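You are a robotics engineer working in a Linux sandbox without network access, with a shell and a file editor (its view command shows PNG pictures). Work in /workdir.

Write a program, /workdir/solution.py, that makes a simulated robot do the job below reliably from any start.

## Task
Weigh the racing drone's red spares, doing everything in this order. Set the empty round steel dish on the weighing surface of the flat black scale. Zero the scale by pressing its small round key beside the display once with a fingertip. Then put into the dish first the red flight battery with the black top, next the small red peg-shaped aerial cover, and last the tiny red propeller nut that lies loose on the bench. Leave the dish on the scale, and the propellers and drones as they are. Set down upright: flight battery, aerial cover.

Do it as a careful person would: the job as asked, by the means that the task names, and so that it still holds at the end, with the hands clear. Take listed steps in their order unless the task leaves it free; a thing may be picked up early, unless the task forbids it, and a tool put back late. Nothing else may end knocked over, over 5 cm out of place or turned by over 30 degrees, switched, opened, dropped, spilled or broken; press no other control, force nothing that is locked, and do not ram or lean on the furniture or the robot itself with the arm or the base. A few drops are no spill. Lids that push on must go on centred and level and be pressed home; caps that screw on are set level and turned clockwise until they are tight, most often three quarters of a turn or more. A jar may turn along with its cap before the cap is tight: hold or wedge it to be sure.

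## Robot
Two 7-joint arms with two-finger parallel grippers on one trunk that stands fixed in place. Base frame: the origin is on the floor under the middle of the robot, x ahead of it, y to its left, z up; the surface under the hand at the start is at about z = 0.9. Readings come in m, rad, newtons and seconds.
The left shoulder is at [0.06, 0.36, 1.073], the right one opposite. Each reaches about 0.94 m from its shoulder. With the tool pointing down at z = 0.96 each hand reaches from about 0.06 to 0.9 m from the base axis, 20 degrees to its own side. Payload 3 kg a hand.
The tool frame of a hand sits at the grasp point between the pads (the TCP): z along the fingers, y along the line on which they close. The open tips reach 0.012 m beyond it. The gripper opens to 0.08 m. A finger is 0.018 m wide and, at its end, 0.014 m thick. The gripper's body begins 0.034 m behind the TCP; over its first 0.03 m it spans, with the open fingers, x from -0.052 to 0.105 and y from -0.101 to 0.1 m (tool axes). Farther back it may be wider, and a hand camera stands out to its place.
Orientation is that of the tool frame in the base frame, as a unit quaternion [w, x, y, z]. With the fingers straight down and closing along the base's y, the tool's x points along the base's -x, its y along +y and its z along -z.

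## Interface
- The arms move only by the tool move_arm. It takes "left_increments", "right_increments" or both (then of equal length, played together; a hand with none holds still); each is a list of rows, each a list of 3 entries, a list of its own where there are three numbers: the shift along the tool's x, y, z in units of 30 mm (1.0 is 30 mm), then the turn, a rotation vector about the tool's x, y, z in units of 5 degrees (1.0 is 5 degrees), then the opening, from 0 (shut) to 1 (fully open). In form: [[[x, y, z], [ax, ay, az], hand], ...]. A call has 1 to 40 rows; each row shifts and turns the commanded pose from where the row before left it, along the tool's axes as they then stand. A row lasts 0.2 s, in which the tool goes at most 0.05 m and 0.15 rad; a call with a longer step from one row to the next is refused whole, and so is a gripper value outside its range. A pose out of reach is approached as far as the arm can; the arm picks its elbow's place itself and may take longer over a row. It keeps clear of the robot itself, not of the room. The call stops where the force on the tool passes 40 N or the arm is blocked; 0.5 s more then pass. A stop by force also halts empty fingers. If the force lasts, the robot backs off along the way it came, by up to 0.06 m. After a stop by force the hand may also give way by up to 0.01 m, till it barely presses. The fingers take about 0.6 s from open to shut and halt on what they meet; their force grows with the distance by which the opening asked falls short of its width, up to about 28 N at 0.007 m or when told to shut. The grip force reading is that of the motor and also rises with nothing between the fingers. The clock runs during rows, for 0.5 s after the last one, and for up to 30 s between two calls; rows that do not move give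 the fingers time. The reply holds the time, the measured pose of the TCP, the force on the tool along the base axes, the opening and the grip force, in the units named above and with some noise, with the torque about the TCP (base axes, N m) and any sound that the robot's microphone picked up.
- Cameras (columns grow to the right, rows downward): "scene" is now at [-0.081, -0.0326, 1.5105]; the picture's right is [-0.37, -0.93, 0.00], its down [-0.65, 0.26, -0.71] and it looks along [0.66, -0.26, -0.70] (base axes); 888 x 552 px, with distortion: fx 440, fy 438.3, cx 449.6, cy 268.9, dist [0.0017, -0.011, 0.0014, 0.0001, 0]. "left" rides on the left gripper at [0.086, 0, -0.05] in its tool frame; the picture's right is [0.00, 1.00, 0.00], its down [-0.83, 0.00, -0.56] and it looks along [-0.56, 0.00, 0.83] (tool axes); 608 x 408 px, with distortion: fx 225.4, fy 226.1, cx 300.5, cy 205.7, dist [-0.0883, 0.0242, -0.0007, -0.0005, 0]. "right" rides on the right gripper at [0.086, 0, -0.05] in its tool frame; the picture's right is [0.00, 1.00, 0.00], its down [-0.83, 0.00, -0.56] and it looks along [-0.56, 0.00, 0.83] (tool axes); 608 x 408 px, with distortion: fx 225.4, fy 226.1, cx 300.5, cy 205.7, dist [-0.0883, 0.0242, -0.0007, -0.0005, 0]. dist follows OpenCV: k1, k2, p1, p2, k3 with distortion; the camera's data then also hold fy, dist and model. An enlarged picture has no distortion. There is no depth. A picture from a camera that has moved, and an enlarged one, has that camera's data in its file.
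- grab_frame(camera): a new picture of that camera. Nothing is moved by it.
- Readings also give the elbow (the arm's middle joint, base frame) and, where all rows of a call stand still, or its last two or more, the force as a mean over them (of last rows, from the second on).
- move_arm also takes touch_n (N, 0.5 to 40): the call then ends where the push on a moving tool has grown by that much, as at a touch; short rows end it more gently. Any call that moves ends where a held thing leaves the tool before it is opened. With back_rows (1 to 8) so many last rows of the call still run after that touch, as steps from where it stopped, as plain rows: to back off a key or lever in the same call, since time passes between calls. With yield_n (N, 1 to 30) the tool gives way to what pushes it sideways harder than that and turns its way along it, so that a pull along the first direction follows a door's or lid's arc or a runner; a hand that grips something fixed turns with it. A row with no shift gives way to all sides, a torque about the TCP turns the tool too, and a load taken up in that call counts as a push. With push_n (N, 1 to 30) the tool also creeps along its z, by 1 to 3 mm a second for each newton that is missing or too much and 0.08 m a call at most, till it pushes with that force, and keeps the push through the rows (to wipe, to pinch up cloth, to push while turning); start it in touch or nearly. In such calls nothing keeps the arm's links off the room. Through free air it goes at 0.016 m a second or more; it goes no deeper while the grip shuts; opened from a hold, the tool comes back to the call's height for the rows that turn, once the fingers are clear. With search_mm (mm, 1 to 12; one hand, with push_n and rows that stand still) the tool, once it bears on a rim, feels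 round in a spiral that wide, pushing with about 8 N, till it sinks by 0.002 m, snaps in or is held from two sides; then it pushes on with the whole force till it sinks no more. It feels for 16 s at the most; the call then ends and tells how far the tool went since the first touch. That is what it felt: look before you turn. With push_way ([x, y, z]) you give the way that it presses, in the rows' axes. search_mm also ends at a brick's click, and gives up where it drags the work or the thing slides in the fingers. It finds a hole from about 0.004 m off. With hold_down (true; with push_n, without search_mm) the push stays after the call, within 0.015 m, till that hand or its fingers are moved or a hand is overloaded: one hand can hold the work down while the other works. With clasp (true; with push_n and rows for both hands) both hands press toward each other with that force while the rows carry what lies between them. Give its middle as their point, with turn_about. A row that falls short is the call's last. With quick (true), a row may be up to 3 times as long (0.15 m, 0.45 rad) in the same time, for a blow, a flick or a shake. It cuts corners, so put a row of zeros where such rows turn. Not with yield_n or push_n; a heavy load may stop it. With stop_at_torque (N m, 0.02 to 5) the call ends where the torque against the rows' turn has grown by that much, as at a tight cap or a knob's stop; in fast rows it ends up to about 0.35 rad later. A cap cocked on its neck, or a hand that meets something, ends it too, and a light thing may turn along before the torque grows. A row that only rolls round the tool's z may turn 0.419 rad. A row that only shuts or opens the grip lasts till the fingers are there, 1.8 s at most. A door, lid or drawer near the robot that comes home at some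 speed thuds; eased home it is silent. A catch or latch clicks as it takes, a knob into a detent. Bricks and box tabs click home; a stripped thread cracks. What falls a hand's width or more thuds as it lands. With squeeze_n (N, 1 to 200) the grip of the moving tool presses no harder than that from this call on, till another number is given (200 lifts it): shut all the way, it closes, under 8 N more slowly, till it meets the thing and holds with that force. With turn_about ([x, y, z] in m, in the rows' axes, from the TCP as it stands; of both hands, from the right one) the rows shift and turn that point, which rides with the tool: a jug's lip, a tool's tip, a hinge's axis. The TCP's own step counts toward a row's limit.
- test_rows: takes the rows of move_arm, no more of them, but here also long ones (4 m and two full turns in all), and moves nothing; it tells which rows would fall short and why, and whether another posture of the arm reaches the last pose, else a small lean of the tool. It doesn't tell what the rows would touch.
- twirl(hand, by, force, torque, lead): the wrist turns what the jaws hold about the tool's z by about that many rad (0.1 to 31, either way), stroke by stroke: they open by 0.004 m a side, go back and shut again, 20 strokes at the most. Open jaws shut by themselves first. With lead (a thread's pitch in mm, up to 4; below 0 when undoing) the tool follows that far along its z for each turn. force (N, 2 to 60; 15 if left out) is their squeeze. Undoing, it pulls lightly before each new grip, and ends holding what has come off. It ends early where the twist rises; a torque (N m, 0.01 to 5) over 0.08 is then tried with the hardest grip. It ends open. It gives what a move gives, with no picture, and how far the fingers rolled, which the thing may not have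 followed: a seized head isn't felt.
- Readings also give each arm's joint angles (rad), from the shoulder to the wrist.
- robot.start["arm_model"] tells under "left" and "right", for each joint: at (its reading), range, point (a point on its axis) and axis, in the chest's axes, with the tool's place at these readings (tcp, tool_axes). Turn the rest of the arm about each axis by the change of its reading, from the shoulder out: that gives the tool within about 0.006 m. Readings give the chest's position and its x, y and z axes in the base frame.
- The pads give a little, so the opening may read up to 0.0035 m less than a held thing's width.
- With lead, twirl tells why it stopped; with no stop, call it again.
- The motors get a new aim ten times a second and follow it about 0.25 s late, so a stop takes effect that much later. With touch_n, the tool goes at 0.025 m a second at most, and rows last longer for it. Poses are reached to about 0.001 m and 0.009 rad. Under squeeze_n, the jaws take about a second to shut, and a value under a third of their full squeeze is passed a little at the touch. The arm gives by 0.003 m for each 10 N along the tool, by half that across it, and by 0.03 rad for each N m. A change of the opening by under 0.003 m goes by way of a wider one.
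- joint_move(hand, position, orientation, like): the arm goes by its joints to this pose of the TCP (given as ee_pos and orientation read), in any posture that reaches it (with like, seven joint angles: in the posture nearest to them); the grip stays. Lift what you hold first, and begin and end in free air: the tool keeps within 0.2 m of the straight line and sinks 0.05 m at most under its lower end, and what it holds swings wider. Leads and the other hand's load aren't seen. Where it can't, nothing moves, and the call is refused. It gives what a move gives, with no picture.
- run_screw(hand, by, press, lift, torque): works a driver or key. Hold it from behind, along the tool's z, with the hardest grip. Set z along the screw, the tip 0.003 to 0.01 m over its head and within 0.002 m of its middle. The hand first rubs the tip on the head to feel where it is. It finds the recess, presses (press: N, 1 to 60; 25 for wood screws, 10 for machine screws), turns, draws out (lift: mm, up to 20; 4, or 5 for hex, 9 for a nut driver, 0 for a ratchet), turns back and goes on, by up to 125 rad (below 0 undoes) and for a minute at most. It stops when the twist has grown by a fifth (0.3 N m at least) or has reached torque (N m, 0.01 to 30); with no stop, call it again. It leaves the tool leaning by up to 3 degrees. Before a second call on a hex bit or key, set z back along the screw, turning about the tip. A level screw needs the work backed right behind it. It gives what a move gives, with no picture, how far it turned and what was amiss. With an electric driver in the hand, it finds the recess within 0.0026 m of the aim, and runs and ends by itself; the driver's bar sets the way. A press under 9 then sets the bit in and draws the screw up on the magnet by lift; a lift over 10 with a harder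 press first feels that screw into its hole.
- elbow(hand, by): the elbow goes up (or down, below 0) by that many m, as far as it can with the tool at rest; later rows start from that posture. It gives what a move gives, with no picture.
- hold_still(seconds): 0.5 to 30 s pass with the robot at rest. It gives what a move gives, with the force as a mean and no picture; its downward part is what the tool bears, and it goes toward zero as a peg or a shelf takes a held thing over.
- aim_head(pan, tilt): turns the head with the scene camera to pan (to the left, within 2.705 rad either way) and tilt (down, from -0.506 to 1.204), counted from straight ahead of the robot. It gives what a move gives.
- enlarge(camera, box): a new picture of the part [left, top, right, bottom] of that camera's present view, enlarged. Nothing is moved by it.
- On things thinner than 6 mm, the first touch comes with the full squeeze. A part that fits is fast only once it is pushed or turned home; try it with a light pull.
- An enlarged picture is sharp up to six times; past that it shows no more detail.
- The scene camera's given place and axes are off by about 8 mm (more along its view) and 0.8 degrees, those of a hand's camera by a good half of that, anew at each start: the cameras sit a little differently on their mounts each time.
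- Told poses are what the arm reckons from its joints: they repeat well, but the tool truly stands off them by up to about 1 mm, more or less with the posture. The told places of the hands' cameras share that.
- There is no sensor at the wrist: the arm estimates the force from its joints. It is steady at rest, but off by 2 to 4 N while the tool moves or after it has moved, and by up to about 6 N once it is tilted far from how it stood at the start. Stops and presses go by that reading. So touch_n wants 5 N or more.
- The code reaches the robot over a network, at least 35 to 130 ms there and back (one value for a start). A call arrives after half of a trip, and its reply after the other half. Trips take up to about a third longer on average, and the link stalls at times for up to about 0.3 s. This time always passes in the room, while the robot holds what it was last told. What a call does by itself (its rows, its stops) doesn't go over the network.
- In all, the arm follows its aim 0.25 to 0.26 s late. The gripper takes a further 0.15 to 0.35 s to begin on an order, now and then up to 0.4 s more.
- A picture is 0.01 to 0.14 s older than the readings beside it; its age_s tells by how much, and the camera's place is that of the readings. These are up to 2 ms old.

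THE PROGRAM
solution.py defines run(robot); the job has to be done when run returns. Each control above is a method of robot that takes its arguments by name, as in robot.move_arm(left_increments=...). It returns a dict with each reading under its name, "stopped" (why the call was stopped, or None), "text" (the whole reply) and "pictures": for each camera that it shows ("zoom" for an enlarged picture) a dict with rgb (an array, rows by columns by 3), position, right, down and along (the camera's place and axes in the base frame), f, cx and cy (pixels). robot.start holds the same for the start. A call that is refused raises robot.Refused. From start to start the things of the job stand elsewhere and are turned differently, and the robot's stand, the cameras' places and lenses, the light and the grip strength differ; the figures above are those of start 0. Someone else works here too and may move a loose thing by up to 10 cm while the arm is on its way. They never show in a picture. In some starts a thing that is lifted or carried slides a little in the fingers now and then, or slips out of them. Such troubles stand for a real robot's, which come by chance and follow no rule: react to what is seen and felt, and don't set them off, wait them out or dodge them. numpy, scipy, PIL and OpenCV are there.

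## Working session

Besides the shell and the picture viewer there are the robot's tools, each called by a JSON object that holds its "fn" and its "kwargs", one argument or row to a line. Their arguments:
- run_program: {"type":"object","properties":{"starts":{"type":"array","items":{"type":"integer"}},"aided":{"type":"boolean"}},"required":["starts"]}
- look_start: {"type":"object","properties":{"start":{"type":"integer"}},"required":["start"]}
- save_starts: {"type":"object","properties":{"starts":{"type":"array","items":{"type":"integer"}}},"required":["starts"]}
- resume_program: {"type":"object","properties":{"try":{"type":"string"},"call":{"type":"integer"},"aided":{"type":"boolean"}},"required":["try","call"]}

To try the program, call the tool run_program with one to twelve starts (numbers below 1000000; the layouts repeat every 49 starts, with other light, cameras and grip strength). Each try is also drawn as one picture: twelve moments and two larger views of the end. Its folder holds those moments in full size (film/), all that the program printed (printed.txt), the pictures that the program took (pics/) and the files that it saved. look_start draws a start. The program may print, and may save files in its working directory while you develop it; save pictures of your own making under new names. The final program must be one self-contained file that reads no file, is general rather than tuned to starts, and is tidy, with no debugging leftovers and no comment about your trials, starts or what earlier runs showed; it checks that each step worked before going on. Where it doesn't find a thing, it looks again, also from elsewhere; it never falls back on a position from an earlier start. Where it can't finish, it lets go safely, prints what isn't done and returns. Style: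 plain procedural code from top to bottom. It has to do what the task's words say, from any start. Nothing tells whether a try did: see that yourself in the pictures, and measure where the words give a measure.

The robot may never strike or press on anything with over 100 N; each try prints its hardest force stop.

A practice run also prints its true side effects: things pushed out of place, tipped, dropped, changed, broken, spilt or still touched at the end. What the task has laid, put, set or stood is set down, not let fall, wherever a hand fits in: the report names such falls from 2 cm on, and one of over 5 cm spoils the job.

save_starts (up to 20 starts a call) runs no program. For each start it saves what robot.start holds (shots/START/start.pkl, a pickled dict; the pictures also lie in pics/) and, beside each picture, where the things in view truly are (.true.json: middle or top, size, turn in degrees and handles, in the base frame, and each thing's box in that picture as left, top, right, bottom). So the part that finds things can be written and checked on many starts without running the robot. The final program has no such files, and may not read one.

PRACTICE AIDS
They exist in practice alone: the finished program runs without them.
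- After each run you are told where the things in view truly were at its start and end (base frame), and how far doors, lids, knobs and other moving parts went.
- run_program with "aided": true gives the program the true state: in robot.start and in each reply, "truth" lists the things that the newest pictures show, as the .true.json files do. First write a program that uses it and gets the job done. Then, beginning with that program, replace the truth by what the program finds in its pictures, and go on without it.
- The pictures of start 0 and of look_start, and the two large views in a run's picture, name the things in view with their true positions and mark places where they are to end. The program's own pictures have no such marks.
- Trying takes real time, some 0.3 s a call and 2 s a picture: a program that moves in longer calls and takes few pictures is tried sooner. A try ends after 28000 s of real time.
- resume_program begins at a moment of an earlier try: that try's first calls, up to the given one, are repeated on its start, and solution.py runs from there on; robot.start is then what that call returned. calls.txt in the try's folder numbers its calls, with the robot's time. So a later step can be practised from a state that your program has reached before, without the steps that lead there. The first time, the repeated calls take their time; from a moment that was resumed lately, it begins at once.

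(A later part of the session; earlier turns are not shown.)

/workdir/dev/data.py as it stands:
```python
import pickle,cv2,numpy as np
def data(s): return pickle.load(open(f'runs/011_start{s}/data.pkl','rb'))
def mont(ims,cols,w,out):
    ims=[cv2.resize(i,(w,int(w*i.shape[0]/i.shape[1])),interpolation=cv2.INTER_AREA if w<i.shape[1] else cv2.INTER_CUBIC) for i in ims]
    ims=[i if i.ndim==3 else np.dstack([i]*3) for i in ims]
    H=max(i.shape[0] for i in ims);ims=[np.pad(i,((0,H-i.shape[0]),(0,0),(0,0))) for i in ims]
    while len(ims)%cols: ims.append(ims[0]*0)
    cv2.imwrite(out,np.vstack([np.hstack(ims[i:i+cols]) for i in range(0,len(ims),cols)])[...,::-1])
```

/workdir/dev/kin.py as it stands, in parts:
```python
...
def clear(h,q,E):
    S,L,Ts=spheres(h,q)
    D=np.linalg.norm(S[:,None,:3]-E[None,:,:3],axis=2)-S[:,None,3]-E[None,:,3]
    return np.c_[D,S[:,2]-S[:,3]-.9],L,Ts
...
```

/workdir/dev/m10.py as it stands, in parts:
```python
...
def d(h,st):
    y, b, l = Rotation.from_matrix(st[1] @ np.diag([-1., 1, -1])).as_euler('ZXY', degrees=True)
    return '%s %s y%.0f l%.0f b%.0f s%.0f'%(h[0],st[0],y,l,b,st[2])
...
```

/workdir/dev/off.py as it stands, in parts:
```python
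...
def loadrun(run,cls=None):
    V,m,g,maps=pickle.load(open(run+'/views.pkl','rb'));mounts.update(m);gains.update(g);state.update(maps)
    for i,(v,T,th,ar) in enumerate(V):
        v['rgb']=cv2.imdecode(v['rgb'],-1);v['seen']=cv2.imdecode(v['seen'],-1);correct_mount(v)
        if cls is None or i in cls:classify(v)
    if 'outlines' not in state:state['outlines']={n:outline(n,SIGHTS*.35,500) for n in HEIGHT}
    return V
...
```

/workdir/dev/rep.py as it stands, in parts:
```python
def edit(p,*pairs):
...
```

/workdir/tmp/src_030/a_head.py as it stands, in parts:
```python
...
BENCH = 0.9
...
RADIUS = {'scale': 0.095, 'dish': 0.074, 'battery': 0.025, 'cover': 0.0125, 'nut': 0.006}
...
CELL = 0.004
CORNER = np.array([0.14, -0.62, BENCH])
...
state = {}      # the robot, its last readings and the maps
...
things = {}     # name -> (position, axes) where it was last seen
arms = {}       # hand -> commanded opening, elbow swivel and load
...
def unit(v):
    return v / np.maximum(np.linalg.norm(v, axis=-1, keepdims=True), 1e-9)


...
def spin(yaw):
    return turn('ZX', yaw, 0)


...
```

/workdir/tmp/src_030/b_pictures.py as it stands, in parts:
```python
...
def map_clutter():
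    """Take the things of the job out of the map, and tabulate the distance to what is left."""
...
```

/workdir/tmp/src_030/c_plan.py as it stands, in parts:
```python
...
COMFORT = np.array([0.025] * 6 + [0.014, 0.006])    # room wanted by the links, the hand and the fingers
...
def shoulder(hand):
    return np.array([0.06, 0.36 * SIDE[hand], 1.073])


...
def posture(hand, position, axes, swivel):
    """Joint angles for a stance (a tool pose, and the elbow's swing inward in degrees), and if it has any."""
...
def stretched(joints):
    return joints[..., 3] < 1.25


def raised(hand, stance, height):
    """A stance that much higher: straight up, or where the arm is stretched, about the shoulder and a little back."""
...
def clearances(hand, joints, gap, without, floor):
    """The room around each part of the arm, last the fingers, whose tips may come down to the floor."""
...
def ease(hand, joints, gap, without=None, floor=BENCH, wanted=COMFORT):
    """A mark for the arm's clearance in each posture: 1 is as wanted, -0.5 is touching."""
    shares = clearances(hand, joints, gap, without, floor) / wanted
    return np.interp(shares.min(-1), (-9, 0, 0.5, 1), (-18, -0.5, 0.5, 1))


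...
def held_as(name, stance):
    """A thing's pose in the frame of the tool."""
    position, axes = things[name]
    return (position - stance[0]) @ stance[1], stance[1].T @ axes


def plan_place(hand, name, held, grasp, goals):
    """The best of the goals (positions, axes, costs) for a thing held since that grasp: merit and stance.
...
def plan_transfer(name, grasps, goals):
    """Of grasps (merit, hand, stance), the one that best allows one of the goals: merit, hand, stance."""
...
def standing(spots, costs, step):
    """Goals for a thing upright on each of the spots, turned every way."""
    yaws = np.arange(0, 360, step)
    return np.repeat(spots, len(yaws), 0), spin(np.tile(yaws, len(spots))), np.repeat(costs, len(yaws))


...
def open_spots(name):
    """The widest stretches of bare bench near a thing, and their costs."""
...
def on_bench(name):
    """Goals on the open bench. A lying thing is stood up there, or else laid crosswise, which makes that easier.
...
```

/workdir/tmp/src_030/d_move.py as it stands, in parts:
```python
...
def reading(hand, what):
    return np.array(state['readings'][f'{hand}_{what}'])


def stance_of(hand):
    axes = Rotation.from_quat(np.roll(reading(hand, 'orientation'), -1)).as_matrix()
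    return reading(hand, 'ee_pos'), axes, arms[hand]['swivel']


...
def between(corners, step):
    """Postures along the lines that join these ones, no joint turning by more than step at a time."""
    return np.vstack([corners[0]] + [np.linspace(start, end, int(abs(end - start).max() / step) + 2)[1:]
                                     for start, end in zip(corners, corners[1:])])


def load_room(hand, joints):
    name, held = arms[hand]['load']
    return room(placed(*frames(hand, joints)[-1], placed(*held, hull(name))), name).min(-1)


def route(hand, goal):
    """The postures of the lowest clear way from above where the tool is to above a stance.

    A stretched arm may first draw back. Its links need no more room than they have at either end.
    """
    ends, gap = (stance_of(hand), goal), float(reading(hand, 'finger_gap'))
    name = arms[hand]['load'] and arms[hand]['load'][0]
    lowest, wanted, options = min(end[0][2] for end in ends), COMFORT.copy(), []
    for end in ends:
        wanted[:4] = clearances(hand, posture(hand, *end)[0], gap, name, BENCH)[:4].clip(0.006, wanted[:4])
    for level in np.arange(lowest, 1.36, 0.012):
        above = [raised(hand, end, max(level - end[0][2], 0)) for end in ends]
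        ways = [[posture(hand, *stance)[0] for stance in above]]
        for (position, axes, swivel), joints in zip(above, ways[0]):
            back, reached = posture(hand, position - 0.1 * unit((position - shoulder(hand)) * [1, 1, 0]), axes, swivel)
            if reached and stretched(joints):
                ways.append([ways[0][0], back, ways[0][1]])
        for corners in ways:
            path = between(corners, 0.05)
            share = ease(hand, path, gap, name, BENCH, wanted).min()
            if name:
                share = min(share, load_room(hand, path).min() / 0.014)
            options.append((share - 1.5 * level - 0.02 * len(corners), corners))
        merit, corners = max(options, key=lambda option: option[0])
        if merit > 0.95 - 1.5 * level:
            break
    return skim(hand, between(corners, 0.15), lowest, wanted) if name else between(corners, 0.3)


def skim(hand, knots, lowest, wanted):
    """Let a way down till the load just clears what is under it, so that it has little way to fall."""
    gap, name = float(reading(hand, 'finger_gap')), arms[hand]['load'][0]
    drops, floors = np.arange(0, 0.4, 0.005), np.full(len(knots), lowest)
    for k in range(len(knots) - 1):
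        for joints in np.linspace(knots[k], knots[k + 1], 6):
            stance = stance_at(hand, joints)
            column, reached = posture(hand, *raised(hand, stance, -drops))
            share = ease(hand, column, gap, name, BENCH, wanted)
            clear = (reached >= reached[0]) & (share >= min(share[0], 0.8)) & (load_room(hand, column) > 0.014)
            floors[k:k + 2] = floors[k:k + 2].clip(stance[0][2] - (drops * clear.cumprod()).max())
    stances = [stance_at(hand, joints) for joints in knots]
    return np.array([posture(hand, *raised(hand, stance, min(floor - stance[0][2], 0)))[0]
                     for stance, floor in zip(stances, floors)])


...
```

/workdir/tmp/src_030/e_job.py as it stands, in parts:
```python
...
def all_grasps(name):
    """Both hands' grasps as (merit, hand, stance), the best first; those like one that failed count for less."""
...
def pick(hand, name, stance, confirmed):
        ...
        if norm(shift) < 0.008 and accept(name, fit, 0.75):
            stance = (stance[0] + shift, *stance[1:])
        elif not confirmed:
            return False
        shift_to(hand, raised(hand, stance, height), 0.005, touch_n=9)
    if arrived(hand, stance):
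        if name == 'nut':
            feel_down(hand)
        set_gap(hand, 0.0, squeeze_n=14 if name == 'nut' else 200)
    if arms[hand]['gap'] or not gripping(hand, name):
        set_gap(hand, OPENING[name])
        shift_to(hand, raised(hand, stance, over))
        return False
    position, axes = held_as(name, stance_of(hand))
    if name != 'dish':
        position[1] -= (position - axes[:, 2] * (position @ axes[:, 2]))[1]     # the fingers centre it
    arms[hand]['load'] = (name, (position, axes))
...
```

View /workdir/runs/030_start15/film.png

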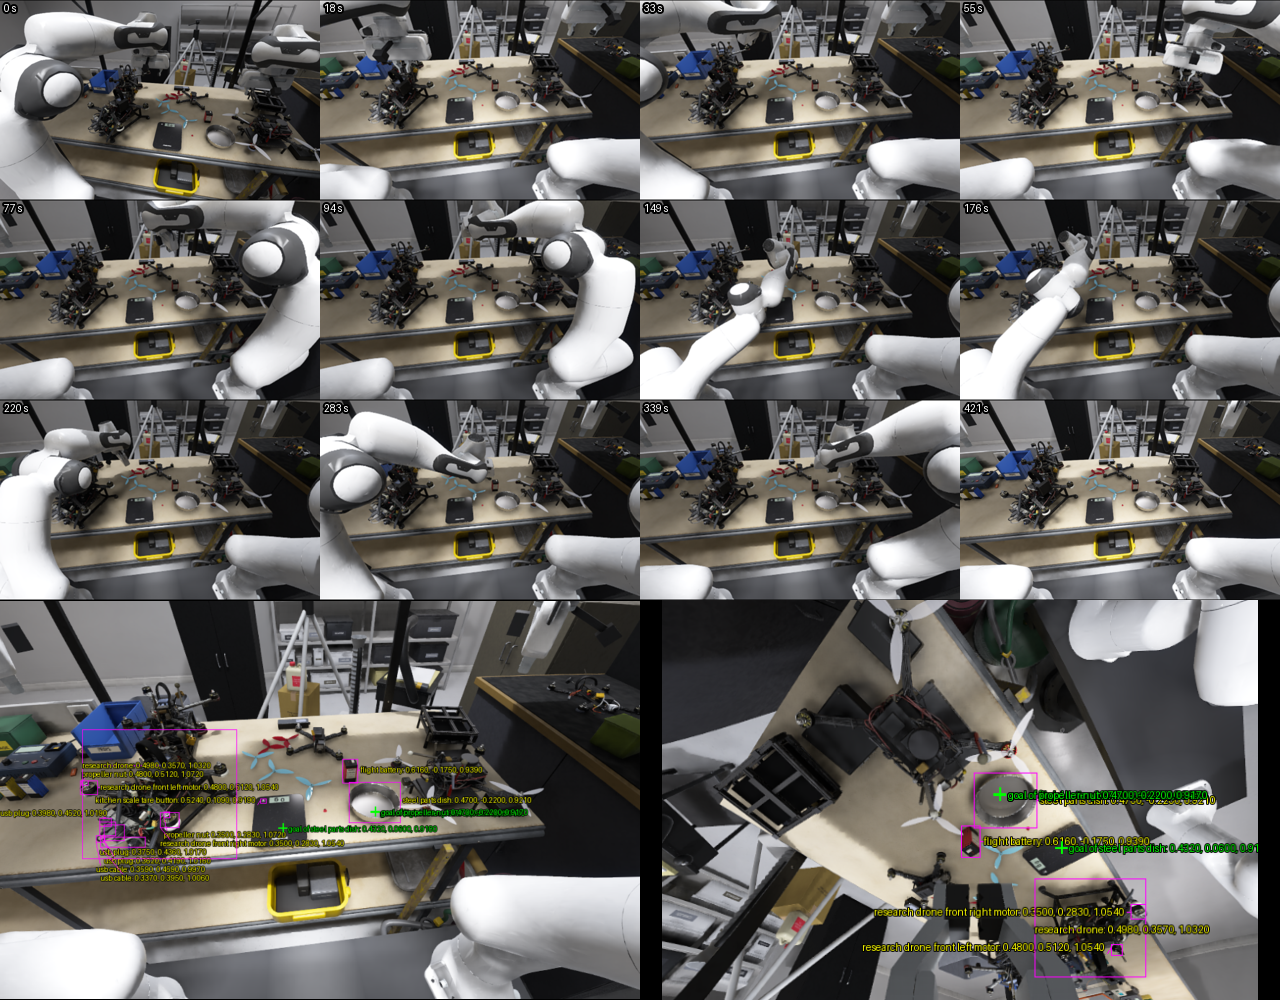

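```bash
cd /workdir && grep -E '^ +1[5-7][0-9] ' runs/030_start15/log.txt | grep -v 'snap ->' | sed -E 's/ +/ /g' | cut -c1-220; echo; awk '/put on_bench/{f=1} f{print} /lower/{if(f)exit}' runs/030_start12/log.txt | sed -E 's/ +/ /g; s/ gap.*//' | cut -c1-220; cat dev/m10.py dev/off.py
```

```text
 150 #118 j l [0.9214, 0.0256, 1.0049] y169 l57 b8 s86 sw84 q4 0.77 gap 0.0384 F [-1.4, -0.4, 0.2] 
 150 travel -> ok
 151 accept -> cover True 0.86 [0.927 0.024 0.914] z[0. 0. 1.] yaw 0 TRUE [0.927, 0.024, 0.914] yaw -90.0 tilt 0 foot 0.9
 152 #121 j l [0.9208, 0.0252, 0.9944] y169 l57 b8 s86 sw84 q4 0.76 gap 0.0384 F [-2.9, -1.0, 1.1] 
 153 #122 j l [0.9218, 0.0247, 0.985] y169 l56 b8 s86 sw84 q4 0.74 gap 0.0384 F [-2.8, 0.9, 1.0] 
 153 #123 j l [0.922, 0.0249, 0.9756] y169 l56 b8 s86 sw88 q4 0.72 gap 0.0384 F [-3.2, -0.4, -0.3] 
 154 #124 j l [0.9218, 0.0248, 0.9642] y169 l55 b7 s86 sw88 q4 0.70 gap 0.0384 F [-2.9, -0.3, 0.7] 
 155 #125 j l [0.9221, 0.0248, 0.9547] y169 l55 b7 s86 sw88 q4 0.68 gap 0.0384 F [-1.8, 0.1, 0.2] 
 156 accept -> cover True 0.89 [0.927 0.024 0.914] z[0. 0. 1.] yaw 0 TRUE [0.927, 0.024, 0.914] yaw -90.0 tilt 0 foot 0.9
 157 #128 j l [0.9213, 0.0243, 0.9439] y169 l54 b7 s86 sw81 q4 0.66 gap 0.0384 F [-2.0, -0.1, 0.7] 
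 158 #129 j l [0.9205, 0.0249, 0.9325] y169 l53 b7 s86 sw81 q4 0.64 gap 0.0384 F [-1.8, -0.8, 0.5] 
 159 #130 j l [0.9201, 0.0234, 0.9226] y169 l53 b7 s86 sw81 q4 0.61 gap 0.0384 F [-2.2, -1.7, -1.4] 
 160 #131 m l [0.92, 0.0253, 0.9223] y169 l53 b7 s86 sw81 q4 0.62 gap 0.0202 F [-2.4, -1.5, 0.4] 
 161 #132 j l [0.9204, 0.0252, 0.9325] y169 l53 b7 s86 sw90 q4 0.66 gap 0.0202 F [-1.9, -0.6, -2.1] 
 162 #133 j l [0.9204, 0.0252, 0.9423] y169 l54 b7 s86 sw90 q4 0.68 gap 0.0202 F [-0.8, 0.2, -1.1] 
 162 pick -> True
 162 put on_bench
 162 route -> cover z [0.94 0.94 0.95 0.95 0.97 0.98 0.98 0.99 0.99 0.99 0.99 0.98 0.98 0.97 0.96 0.96 0.96 0.96 0.96 0.95 0.95 0.97 0.97 0.97 0.97 0.97 0.97 0.98 0.98 0.97 0.95 0.95 0.94 0.94 0.94] [81 17 18 22 29 51 14
 167 #134 j l [0.9204, 0.0255, 0.9416] y169 l54 b7 s86 sw84 q4 0.68 gap 0.0202 F [-1.9, 0.1, -1.2] 
 168 #135 j l [0.9241, 0.0445, 0.9446] y176 l51 b15 s82 sw81 q4 0.73 gap 0.0202 F [-3.1, -1.1, -0.5] 
 169 #136 j l [0.9281, 0.0633, 0.9451] y-176 l48 b24 s79 sw79 q4 0.76 gap 0.0202 F [-2.7, -0.8, 0.0] 
 170 #137 j l [0.9308, 0.0791, 0.9538] y-168 l43 b31 s76 sw77 q4 0.80 gap 0.0202 F [-2.2, 0.2, -0.8] 
 170 #138 j l [0.9321, 0.0941, 0.9689] y-158 l38 b38 s73 sw75 q4 0.85 gap 0.0202 F [-1.3, -0.6, -0.5] 
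 171 #139 j l [0.9327, 0.1079, 0.9781] y-146 l29 b44 s70 sw69 q4 0.90 gap 0.0202 F [-1.2, -0.6, -0.2] 
 173 #140 j l [0.9323, 0.1194, 0.9835] y-132 l19 b48 s67 sw67 q4 0.93 gap 0.0 F [-2.1, -0.4, -0.5] stopped (left hand): the held thing left the tool; the commanded pose is now the measured one heard: thud
 173 travel -> FAILED l [0.6915, -0.0732, 0.9473] y94 l53 b7 s0
 173 put -> False
 173 search cover
 173 route -> None z 1.08 [111 58 67 23 60 65 22 45] 
 173 SHIFT aerial cover [1.363, 0.101, 0.076] [0.86, -0.044, 0.01] 103
 174 #141 j l [0.9309, 0.1193, 1.0323] y-134 l21 b51 s68 sw68 q4 0.97 gap 0.0 F [-2.8, -1.8, -0.8] heard: thud
 174 SHIFT aerial cover [0.86, -0.044, 0.01] [0.85, -0.041, 0.01] 101
 175 #142 j l [0.9263, 0.121, 1.0796] y-136 l23 b53 s67 sw66 q4 1.02 gap 0.0 F [-1.3, 0.3, -1.5] 
 176 #143 j l [0.9237, 0.1629, 1.0394] y-135 l20 b44 s56 sw58 q4 1.06 gap 0.0 F [-1.9, -0.1, -0.1] 
 177 #144 j l [0.9116, 0.1845, 1.0076] y-137 l16 b35 s45 sw44 q4 1.09 gap 0.0 F [-1.3, 0.2, -0.2] 
 178 #145 j l [0.8922, 0.1897, 0.9905] y-142 l14 b27 s34 sw34 q4 1.14 gap 0.0 F [-0.4, -1.6, 0.1] 

 166 put on_bench
 166 route -> cover z [0.94 0.95 0.95 0.95 0.95 0.95 0.95 0.95 0.95 0.95 0.95 0.95 0.95 0.95 0.95 0.95 0.95 0.95 0.96 0.96 0.95 0.94 0.94] [87 20 20 26 43 37 21 9] 14
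 169 #135 j l [0.9204, 0.024, 0.9435] y164 l56 b12 s86 sw84 q4 0.70
 170 #136 j l [0.924, 0.0487, 0.9479] y169 l52 b13 s81 sw83 q4 0.77
 171 #137 j l [0.924, 0.0709, 0.9483] y175 l48 b15 s76 sw75 q4 0.83
 172 #138 j l [0.9228, 0.0903, 0.9478] y-180 l44 b16 s71 sw71 q4 0.88
 173 #139 j l [0.9189, 0.1069, 0.9449] y-174 l41 b16 s67 sw67 q4 0.93
 174 #140 j l [0.913, 0.12, 0.9461] y-169 l37 b16 s62 sw62 q4 0.98
 175 #141 j l [0.906, 0.1291, 0.948] y-165 l34 b15 s57 sw59 q4 1.02
 176 #142 j l [0.8968, 0.1347, 0.9479] y-160 l31 b14 s53 sw55 q4 1.06
 177 #143 j l [0.8874, 0.1382, 0.9495] y-156 l29 b13 s48 sw43 q4 1.11
 178 #144 j l [0.8762, 0.1377, 0.9534] y-153 l27 b12 s44 sw44 q4 1.15
 179 #145 j l [0.8652, 0.1344, 0.9537] y-150 l26 b10 s40 sw42 q4 1.17
 180 #146 j l [0.8526, 0.1297, 0.954] y-148 l25 b9 s36 sw34 q4 1.23
 181 #147 j l [0.8403, 0.1217, 0.9517] y-146 l25 b6 s31 sw32 q4 1.24
 182 #148 j l [0.827, 0.1127, 0.9502] y-144 l25 b4 s28 sw27 q4 1.27
 183 #149 j l [0.8134, 0.0995, 0.9522] y-143 l26 b3 s24 sw24 q4 1.31
 185 #150 j l [0.8012, 0.0867, 0.9548] y-142 l28 b2 s20 sw20 q4 1.33
 187 #151 j l [0.7882, 0.0714, 0.9538] y-142 l31 b1 s17 sw17 q4 1.37
 188 #152 j l [0.7761, 0.0558, 0.9535] y-142 l33 b2 s13 sw14 q4 1.41
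 189 #153 j l [0.7642, 0.0375, 0.9549] y-143 l37 b2 s10 sw10 q4 1.43
 192 #154 m l [0.7101, -0.0477, 0.948] y-151 l54 b12 s0 sw18 q4 1.58
 192 travel -> ok
 192 lower [147 170 131 46 39 23 7 6]
# offline loaded routes
from off import *
import re;state['failed']=[]
def d(h,st):
    y, b, l = Rotation.from_matrix(st[1] @ np.diag([-1., 1, -1])).as_euler('ZXY', degrees=True)
    return '%s %s y%.0f l%.0f b%.0f s%.0f'%(h[0],st[0],y,l,b,st[2])
def setat(h,st,gap):
    state['readings']={h+'_ee_pos':st[0],h+'_orientation':np.roll(Rotation.from_matrix(st[1]).as_quat(),1),h+'_finger_gap':gap}
    arms[h]={'swivel':st[2],'load':None}
def go(n,goals):
    G=all_grasps(n);m,h,st=plan_transfer(n,G,goals(n));held=held_as(n,st);m2,s2=plan_place(h,n,held,st,goals(n))
    setat(h,raised(h,st,.02),np.mean(GRIPPED[n]));arms[h]['load']=(n,held);t=time.time()
    r=route(h,raised(h,s2,.025));t=time.time()-t;f=between(r,.02);P,A=frames(h,r)[-1]
    print(' ',n,'%.2f/%.2f'%(m,G[0][0]),d(h,st),'->',d(h,s2),'\n      foot',np.round(1000*((P+apply(A,held[0]))[:,2]-.9)).astype(int),'tilt %.0f'%np.degrees(np.arccos((A@held[1])[:,2,2].min().clip(-1,1))),np.round(1000*clearances(h,f,np.mean(GRIPPED[n]),n,BENCH).min(0)).astype(int)[1:],'%.0f'%(1000*load_room(h,f).min()),'%.1fs'%t)
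    things[n]=(s2[0]+s2[1]@held[0],s2[1]@held[1])
if __name__=='__main__':
  for r in sys.argv[1:]:
    V=loadrun('runs/'+r,[]);things.clear();things.update(next(v[2] for v in V if len(v[2])==5));map_clutter();print(r)
    if cut_off('cover'):go('cover',on_bench)
    go('dish',on_scale)
    for n in('battery','cover','nut'):go(n,in_dish)
import pickle,sys,time,glob
src=''.join(open(f).read() for f in sorted(glob.glob('src/[a-y]_*.py')))
open('tmp/sol.py','w').write(src);sys.path.insert(0,'tmp')
from sol import *
import sol
from data import mont
np.set_printoptions(precision=3,suppress=True,linewidth=220)
NAME={'scale':'kitchen scale','dish':'steel parts dish','battery':'flight battery','cover':'aerial cover','nut':'propeller nut'}
GAP={'survey':.08,'aerial':.04,'flight':.07,'kitchen':0,'propeller':.03,'steel':.03}
def load(s,run='012'):
    D=pickle.load(open(f'runs/{run}_start{s}/data.pkl','rb'));mounts.update(pickle.load(open(f'tmp/mount2_{s}.pkl','rb')))
    V=[make_view(c,p) for t,c,p,T in D]
    for c in mounts:gains[c]=white_balance([v for v,d in zip(V,D) if v['camera']==c and d[0][:4] in('head','surv')])
    for v,d in zip(V,D):
        classify(v)
        if v['camera']!='scene':
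            R=v['axes']@np.array([[0,1,0],[-.829,0,-.559],[-.559,0,.829]]);mask_fingers(v,v['position']-R@[.086,0,-.05],R,.004 if run=='012' else GAP[d[0].split()[0]])
    if 'outlines' not in state:t=time.time();state['outlines']={n:outline(n,SIGHTS*.35,500) for n in HEIGHT};print('outlines',time.time()-t)
    return D,V
def true(T,n):
    t=T[NAME[n]];R=spin(t['yaw']-(90 if n=='scale' else 0));p=np.r_[t['centre'][:2],t['foot_top_z'][0]]
    return p-(R@[0,.0033,0] if n=='battery' else 0),R
def err(T,n,f):
    if f[1] is None:return 'none'
    p,R=true(T,n);a=np.degrees(np.arctan2(*(R.T@f[2])[1::-1,0]));a=(a+90)%180-90 if n=='battery' else a if n=='scale' else 0
    return '%s %.2f/%.2f (%.1f %.1f) %s%s'%(n[:4],f[0],sorted([0]+[g[0] for g in state['fits']])[-2],*((f[1]-p)[:2]*1000),'%.1fd'%a if a else '',' LYING' if f[2][2,2]<.9 else '')
COL={RED:(255,0,0),DARK:(0,0,255),PALE:(255,255,255),GREEN:(0,255,0),GLOSSY:(0,0,255),STEEL:(0,255,255),EDGE:(255,0,255)}
def overlay(v,n,p,R,size=300):
    X=p+R@(UP*HEIGHT[n]/2);u=project(v,X);k=1.4*np.hypot(RADIUS[n],HEIGHT[n]/2)*v['lens'][0,0]/((X-v['eye'])@v['matrix'][2])/(size/2)
    M=np.array([[k,0,u[0]-size/2*k],[0,k,u[1]-size/2*k]]);im=cv2.warpAffine((255*(v['rgb']/255)**.7).astype(np.uint8),M,(size,size),flags=cv2.WARP_INVERSE_MAP|cv2.INTER_CUBIC)
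    P,c=outline(n,((v['eye']-p)@R)[None],5000)
    for q,cc in zip(((project(v,p+P[0]@R.T)-u)/k+size/2).astype(int),c[0]):
        if cc in COL and q.min()>=0 and q.max()<size:im[q[1],q[0]]=COL[cc]
    return im
def loadrun(run,cls=None):
    V,m,g,maps=pickle.load(open(run+'/views.pkl','rb'));mounts.update(m);gains.update(g);state.update(maps)
    for i,(v,T,th,ar) in enumerate(V):
        v['rgb']=cv2.imdecode(v['rgb'],-1);v['seen']=cv2.imdecode(v['seen'],-1);correct_mount(v)
        if cls is None or i in cls:classify(v)
    if 'outlines' not in state:state['outlines']={n:outline(n,SIGHTS*.35,500) for n in HEIGHT}
    return V
def bright(v):return (255*(v['rgb']/255)**.7).astype(np.uint8)
```

```bash
cd /workdir && cat > dev/m12.py <<'E'
from m10 import *
for r in sys.argv[1:]:
    V=loadrun('runs/'+r,[]);things.clear();things.update(next(v[2] for v in V if len(v[2])==5));map_clutter();print(r)
    n='cover';G=all_grasps(n);m,h,st=plan_transfer(n,G,on_bench(n));held=held_as(n,st);print(d(h,st),posture(h,*st)[0])
    S,C=open_spots(n)
    for s,c in zip(S,C):
        m2,s2=plan_place(h,n,held,st,standing(s[None],[0.],15))
        print(s[:2],'cost %.2f merit %.2f'%(c,m2),s2 and (d(h,s2),'roll %.1f'%(posture(h,*s2)[0][6]-posture(h,*st)[0][6]),np.round(1000*clearances(h,posture(h,*s2)[0],.034,n,BENCH))))
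    H=state['heights'];im=cv2.applyColorMap((255*np.sqrt(H/.3).clip(0,1)).astype(np.uint8),cv2.COLORMAP_TURBO);im[(H==0)&state['bare']]=200
    im=cv2.resize(im,None,fx=4,fy=4,interpolation=0)
    for s in S:cv2.circle(im,tuple((4*(s-CORNER)/CELL).astype(int)[1::-1].tolist()),4,(0,0,255),-1)
    for k in things:cv2.circle(im,tuple((4*(things[k][0]-CORNER)/CELL).astype(int)[1::-1].tolist()),int(RADIUS[k]*1000),(0,0,0),1)
    cv2.imwrite('tmp/map.png',im[::-1,::-1])
E
python dev/m12.py 030_start15
```

```text
030_start15
l [0.92  0.026 0.923] y167 l52 b12 s86 [ 0.771  1.659 -1.457  0.635  1.911  0.562 -3.367]
[ 0.68  -0.272] cost 0.00 merit -9.00 None
[ 0.632 -0.416] cost 0.03 merit -9.00 None
[ 0.728 -0.248] cost 0.12 merit -9.00 None
[ 0.692 -0.08 ] cost 0.12 merit -0.16 ('l [ 0.69  -0.074  0.923] y107 l52 b12 s0', 'roll 4.8', array([148., 148., 125., 100.,  78.,  47.,  10.,   6.]))
[ 0.716 -0.416] cost 0.14 merit -9.00 None
[ 0.74  -0.308] cost 0.16 merit -9.00 None
[ 0.752 -0.368] cost 0.21 merit -9.00 None
[ 0.548 -0.116] cost 0.25 merit -0.46 ('l [ 0.546 -0.11   0.923] y107 l52 b12 s0', 'roll 4.6', array([152., 183., 145., 144.,  62.,  41.,   6.,   6.]))
[ 0.776 -0.272] cost 0.25 merit -9.00 None
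[0.428 0.22 ] cost 0.25 merit 0.14 ('l [0.425 0.214 0.923] y-118 l52 b12 s0', 'roll 3.0', array([164., 214., 177.,  76.,  73.,  41.,   7.,   6.]))
[ 0.416 -0.104] cost 0.28 merit 0.08 ('l [ 0.41  -0.106  0.923] y-163 l52 b12 s0', 'roll 2.8', array([154., 212., 184., 100.,  89.,  59.,   6.,   6.]))
[ 0.788 -0.332] cost 0.30 merit -9.00 None
[ 0.776 -0.416] cost 0.31 merit -9.00 None
[ 0.8   -0.224] cost 0.31 merit -9.00 None
[ 0.692 -0.212] cost 0.35 merit -4.60 ('l [ 0.689 -0.207  0.923] y122 l52 b12 s0', 'roll 5.2', array([139., 147.,  96.,  87.,  55.,   7., -21.,   4.]))
[ 0.716 -0.032] cost 0.38 merit 0.45 ('l [ 0.71  -0.034  0.923] y-163 l52 b12 s0', 'roll 2.4', array([148., 158., 128.,  50.,  73.,  31.,  10.,   6.]))
```

View /workdir/tmp/map.png

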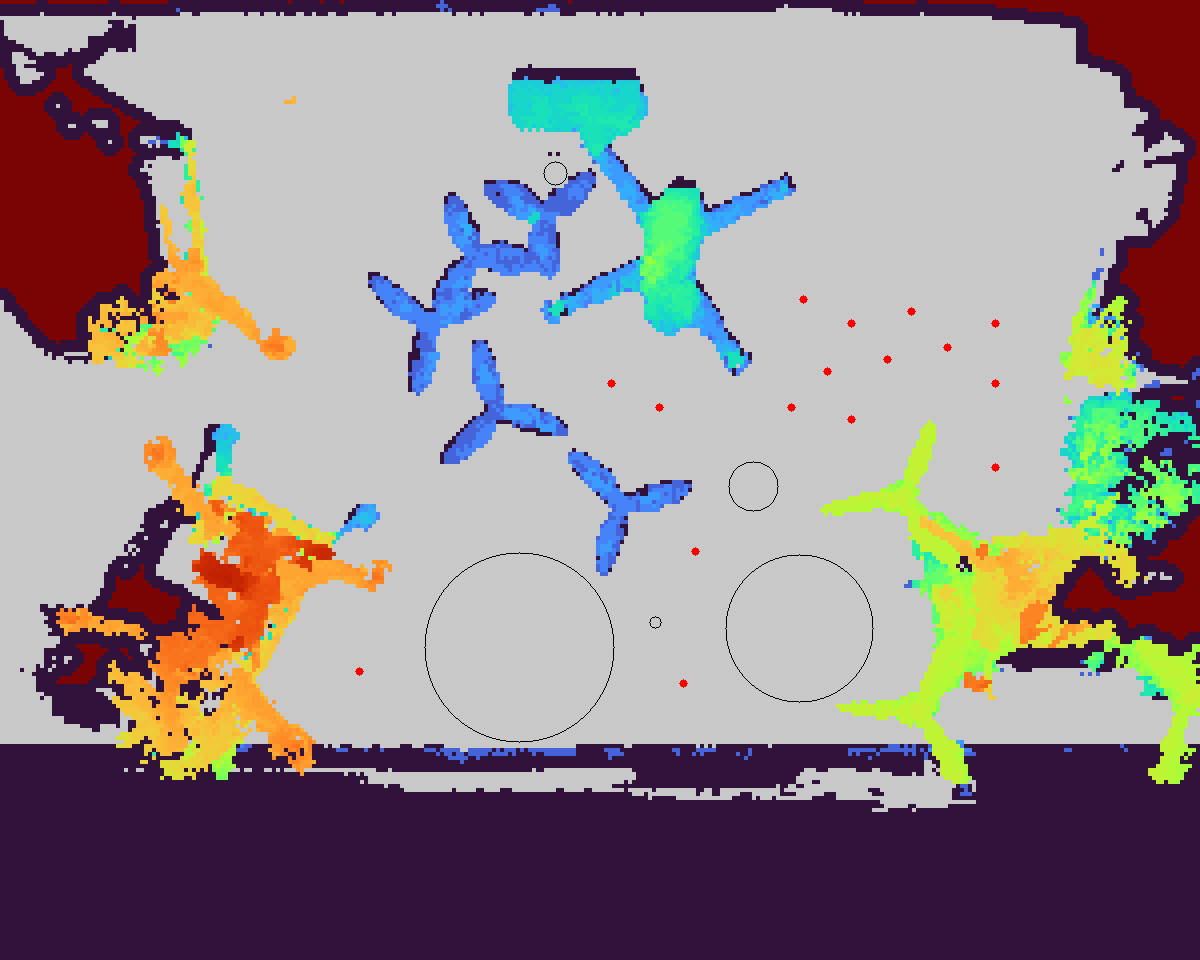

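```bash
cd /workdir && for f in runs/02[0-8]*/log.txt runs/030*/log.txt; do awk -v F=$f '/ pick cover/{p=$0; c=1} / pick (dish|battery|nut)/{c=0} /#[0-9]+ [mj]/{ if(c && /left the tool/){print F; print "  ",p; print "  ",prev; print "  ",$0; w=1}; prev=$0} w&&/accept -> cover/{print "  ",$0; w=0}' $f; done | sed -E 's/ +/ /g; s/stopped.*//; s/\[[0-9 ]+\]$//' | cut -c1-170; grep HELD runs/030_start{12,35,3,9,0}/log.txt | grep cover | cut -c1-170
```

```text
runs/028_start15/log.txt
 102 pick cover l [0.9205, 0.0253, 0.9225] y170 l52 b9 s80 
 172 #142 j l [0.9154, 0.153, 1.0038] y-49 l-44 b28 s51 sw46 q4 1.12 gap 0.0202 F [-0.3, -0.6, 1.2] 
 173 #143 j l [0.909, 0.1537, 0.9958] y-40 l-47 b17 s46 sw44 q4 1.16 gap 0.0 F [-0.9, -0.3, -1.9] 
 200 accept -> cover False 0.42 [0.898 0.002 0.91 ] z[-0.9 0.5 -0.2] yaw -29 TRUE [1.516, -0.218, 0.01] yaw 168.0 tilt 103 foot -0.009
runs/028_start17/log.txt
 232 pick cover r [0.8745, 0.0213, 0.926] y-163 l35 b-4 s1 
 275 #185 j r [0.3579, 0.0968, 1.0902] y122 l35 b-4 s0 sw0 q4 1.85 gap 0.0177 F [0.6, -1.0, 0.2] 
 277 #186 m r [0.3575, 0.0972, 1.0319] y123 l35 b-4 s0 sw0 q4 1.93 gap 0.0 F [-0.5, 2.1, 0.7] 
 293 accept -> cover True 0.81 [0.357 0.241 0.91 ] z[ 0.5 0.8 -0.2] yaw -121 TRUE [0.359, 0.243, 0.91] yaw 150.0 tilt 101 foot 0.894
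runs/028_start35/log.txt
 237 pick cover r [0.9248, -0.0268, 0.9258] y-155 l52 b7 s-0 
 262 #186 m r [0.9257, -0.0275, 0.9458] y-156 l54 b7 s-0 sw-3 q4 0.74 gap 0.0 F [-1.9, 1.9, -1.3] 
 263 #187 m r [0.9256, -0.0274, 0.9485] y-155 l54 b7 s-0 sw-3 q4 0.74 gap 0.0 F [-2.1, 2.3, -0.9] 
 276 accept -> cover True 0.87 [ 0.924 -0.024 0.914] z[0. 0. 1.] yaw 0 TRUE [0.923, -0.025, 0.914] yaw -99.0 tilt 0 foot 0.9
runs/030_start15/log.txt
 101 pick cover l [0.9205, 0.0257, 0.9223] y169 l52 b7 s86 
 171 #139 j l [0.9327, 0.1079, 0.9781] y-146 l29 b44 s70 sw69 q4 0.90 gap 0.0202 F [-1.2, -0.6, -0.2] 
 173 #140 j l [0.9323, 0.1194, 0.9835] y-132 l19 b48 s67 sw67 q4 0.93 gap 0.0 F [-2.1, -0.4, -0.5] 
 208 accept -> cover False 0.41 [ 0.909 -0. 0.91 ] z[ 0.6 -0.8 -0.2] yaw 130 TRUE [0.851, -0.041, 0.01] yaw -20.0 tilt 102 foot -0.011
runs/030_start35/log.txt
 354 pick cover r [0.5704, -0.2247, 0.923] y92 l25 b0 s0 
 380 #249 m r [0.4688, -0.0092, 0.9804] y-28 l25 b0 s0 sw-25 q4 2.07 gap 0.0196 F [0.9, -0.6, 1.6] 
 382 #253 m r [0.4687, -0.0091, 0.9795] y-28 l25 b0 s0 sw-25 q4 2.07 gap 0.0 F [0.7, -1.0, 0.7] 
 402 accept -> cover True 0.71 [ 0.469 -0.011 0.947] z[0. 0. 1.] yaw 0 TRUE [0.467, -0.011, 0.946] yaw 86.0 tilt 0 foot 0.932
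runs/030_start12/log.txt:  193 HELD cover [ 0.716 -0.044  0.94 ] TRUE [0.718, -0.046, 0.94] yaw -44.0 tilt 5 foot 0.924
runs/030_start12/log.txt:  370 HELD cover [0.469 0.051 0.972] TRUE [0.469, 0.052, 0.973] yaw 6.0 tilt 1 foot 0.958
runs/030_start35/log.txt:  329 HELD cover [ 0.572 -0.223  0.939] TRUE [0.57, -0.224, 0.938] yaw -151.0 tilt 14 foot 0.92
runs/030_start35/log.txt:  381 HELD cover [ 0.469 -0.009  0.972] TRUE [0.467, -0.011, 0.946] yaw 86.0 tilt 0 foot 0.932
runs/030_start35/log.txt:  419 HELD cover [0.473 0.    0.971] TRUE [0.471, 0.0, 0.972] yaw 96.0 tilt 0 foot 0.957
runs/030_start3/log.txt:  287 HELD cover [ 0.559 -0.116  0.939] TRUE [0.56, -0.117, 0.94] yaw -90.0 tilt 0 foot 0.925
runs/030_start3/log.txt:  388 HELD cover [0.423 0.077 0.971] TRUE [0.423, 0.077, 0.972] yaw -51.0 tilt 1 foot 0.957
runs/030_start9/log.txt:  333 HELD cover [0.419 0.046 0.972] TRUE [0.42, 0.046, 0.972] yaw 77.0 tilt 0 foot 0.957
runs/030_start0/log.txt:  275 HELD cover [0.366 0.024 0.97 ] TRUE [0.366, 0.025, 0.97] yaw 120.0 tilt 1 foot 0.956
```

```bash
cd /workdir && cat > tmp/e.py <<'E'
import sys;sys.path.insert(0,'dev')
from rep import edit
edit('d_move.py',
('def route(hand, goal):','def skim('),'''def level_ways(hand, start, end):
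    """Ways (cost, postures) straight from one stance to another on which a load is not tilted more than it must be.

    The tool turns about the vertical, evenly or else late.
    """
    change, along = end[1] @ start[1].T, np.linspace(0, 1, 40)
    yaw, ways = Rotation.from_matrix(change).as_euler('ZXY', degrees=True)[0], []
    tilt = Rotation.from_matrix(spin(-yaw) @ change).as_rotvec()
    for whole, lateness in itertools.product((yaw, yaw - 360 * np.sign(yaw)), (1, 2, 4)):
        share = along ** lateness
        axes = spin(whole * share) @ Rotation.from_rotvec(share[:, None] * tilt).as_matrix() @ start[1]
        joints, reached = posture(hand, np.linspace(start[0], end[0], 40), axes, start[2] + share * (end[2] - start[2]))
        steps = abs(np.diff(joints, axis=0)).max(1)
        if reached[1:-1].all() and steps.max() < 0.5 and len(ways) < 2:
            knots = np.flatnonzero(np.diff(np.r_[0, steps.clip(0.02).cumsum()] // 0.1))
            ways.append((0.01 * lateness, joints[np.unique(np.r_[0, knots, 39])]))
    return ways


def joint_ways(hand, start, end):
    """Ways (cost, postures) by the joints from one stance to another; a stretched arm may draw back on the way."""
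    first, last = posture(hand, *start)[0], posture(hand, *end)[0]
    ways = [(0, [first, last])]
    for (position, axes, swivel), joints in ((start, first), (end, last)):
        back, reached = posture(hand, position - 0.1 * unit((position - shoulder(hand)) * [1, 1, 0]), axes, swivel)
        if reached and stretched(joints):
            ways.append((0.02, [first, back, last]))
    return ways


def route(hand, goal):
    """The postures of the lowest clear way from above where the tool is to above a stance.

    The arm's links need no more room than they have at either end.
    """
    ends, gap = (stance_of(hand), goal), float(reading(hand, 'finger_gap'))
    name = arms[hand]['load'] and arms[hand]['load'][0]
    lowest, wanted, options = min(end[0][2] for end in ends), COMFORT.copy(), []
    for end in ends:
        wanted[:4] = clearances(hand, posture(hand, *end)[0], gap, name, BENCH)[:4].clip(0.006, wanted[:4])
    for level in np.arange(lowest, 1.36, 0.012):
        above = [raised(hand, end, max(level - end[0][2], 0)) for end in ends]
        ways = level_ways(hand, *above) if name else []
        for cost, corners in ways + [(cost + 0.25 * bool(ways), corners) for cost, corners in joint_ways(hand, *above)]:
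            path = between(corners, 0.05)
            share = ease(hand, path, gap, name, BENCH, wanted).min()
            if name:
                share = min(share, load_room(hand, path).min() / 0.014)
            options.append((share - 1.5 * level - cost, corners))
        merit, corners = max(options, key=lambda option: option[0])
        if merit > 0.99 - 1.5 * level:
            break
    return skim(hand, between(corners, 0.15), lowest, wanted) if name else between(corners, 0.3)


''')
edit('e_job.py',"squeeze_n=14 if name == 'nut' else 200","squeeze_n=14 if name in ('cover', 'nut') else 200")
E
python tmp/e.py && grep -n "def skim" -A2 src/d_move.py && python dev/m10.py 030_start{15,12,35,3,9,0} 2>&1 | grep -A1 -E '^030|cover' | grep -v '^--' | cut -c1-260
```

```text
162:def skim(hand, knots, lowest, wanted):
163-    """Let a way down till the load just clears what is under it, so that it has little way to fall."""
164-    gap, name = float(reading(hand, 'finger_gap')), arms[hand]['load'][0]
030_start15
  cover -1.23/-1.23 l [0.92  0.026 0.922] y170 l52 b6 s85 -> l [ 0.71  -0.034  0.922] y-160 l52 b6 s0 
      foot [21 21 21 33 33 33 31 24 23 22 23 23 28 32 34 34 38 41 41 25 20] tilt 20 [16 16 21 35 35 18 17] 15 2.1s
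  cover 0.87/1.00 r [ 0.716 -0.032  0.922] y-75 l26 b0 s0 -> r [0.47  0.051 0.954] y-15 l26 b0 s0 
      foot [20 25 30 30 35 70 75 75 75] tilt 0 [195 148 180 126  89  27  21] 15 1.1s
030_start12
  cover -1.15/-1.15 l [0.92  0.023 0.921] y164 l54 b12 s86 -> l [ 0.71  -0.047  0.921] y-151 l54 b12 s0 
      foot [22 25 24 24 23 22 23 24 24 28 30 31 30 28 30 32 32 31 32 32 22 20 20] tilt 29 [18 18 24 43 38 21  9] 15 2.4s
  cover 0.84/1.00 r [ 0.716 -0.044  0.92 ] y-56 l16 b0 s0 -> r [0.468 0.068 0.952] y19 l16 b0 s0 
      foot [20 20 25 25 25 35 75 75 75 75] tilt 0 [200 151 156 104  80  30   9] 15 1.2s
030_start35
  dish 1.00/1.00 r [ 0.452 -0.204  0.93 ] y-162 l-0 b17 s0 -> r [0.389 0.061 0.948] y-137 l-0 b17 s0 
  cover -0.54/0.00 r [ 0.925 -0.027  0.926] y-161 l50 b8 s15 -> r [0.474 0.001 0.958] y9 l50 b8 s0 
      foot [30 34 50 73 77 79 79 42 41 45 46 44 36 36 37 36 32 28 26 41 81 81 80 75] tilt 59 [85 59 42 53 49 15 11] 15 2.6s
030_start3
  dish 1.00/1.00 r [ 0.487 -0.12   0.93 ] y99 l0 b17 s0 -> r [0.493 0.142 0.948] y119 l0 b17 s0 
  cover 0.13/0.37 l [0.925 0.072 0.926] y173 l42 b6 s31 -> l [0.469 0.098 0.958] y-37 l42 b6 s0 
      foot [20 26 31 31 31 31 31 31 31 31 31 31 31 31 45 51 51 51 51 46 20 26 31 31 31 26 31 36 36 45 75 75 75 75 70] tilt 5 [33 35 42 71 62 13 14] 14 3.4s
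030_start9
  dish 1.00/1.00 r [ 0.439 -0.153  0.93 ] y-15 l-0 b-17 s0 -> r [0.372 0.127 0.948] y10 l-0 b-17 s0 
  cover 0.52/0.60 l [0.876 0.024 0.923] y168 l28 b2 s19 -> l [0.418 0.049 0.955] y-22 l28 b2 s0 
      foot [20 25 31 31 31 31 31 31 31 41 46 46 46 46 46 41 20 26 26 26 26 26 20 20 20 36 36 75 75 75 75 75 70] tilt 5 [ 47  37  51 111  72  12  16] 15 3.5s
030_start0
  dish 1.00/1.00 r [ 0.372 -0.199  0.93 ] y-0 l-0 b-17 s0 -> r [0.3   0.07  0.948] y30 l-0 b-17 s0 
  cover 0.68/0.74 r [ 0.827 -0.025  0.926] y171 l16 b3 s-0 -> r [0.369 0.02  0.958] y31 l16 b3 s0 
      foot [26 26 31 31 31 31 30 31 31 46 51 51 46 41 20 31 31 31 31 26 20 20 36 36 75 75 75 75 75] tilt 4 [143 132  75  87  70  19  18] 15 2.7s
```

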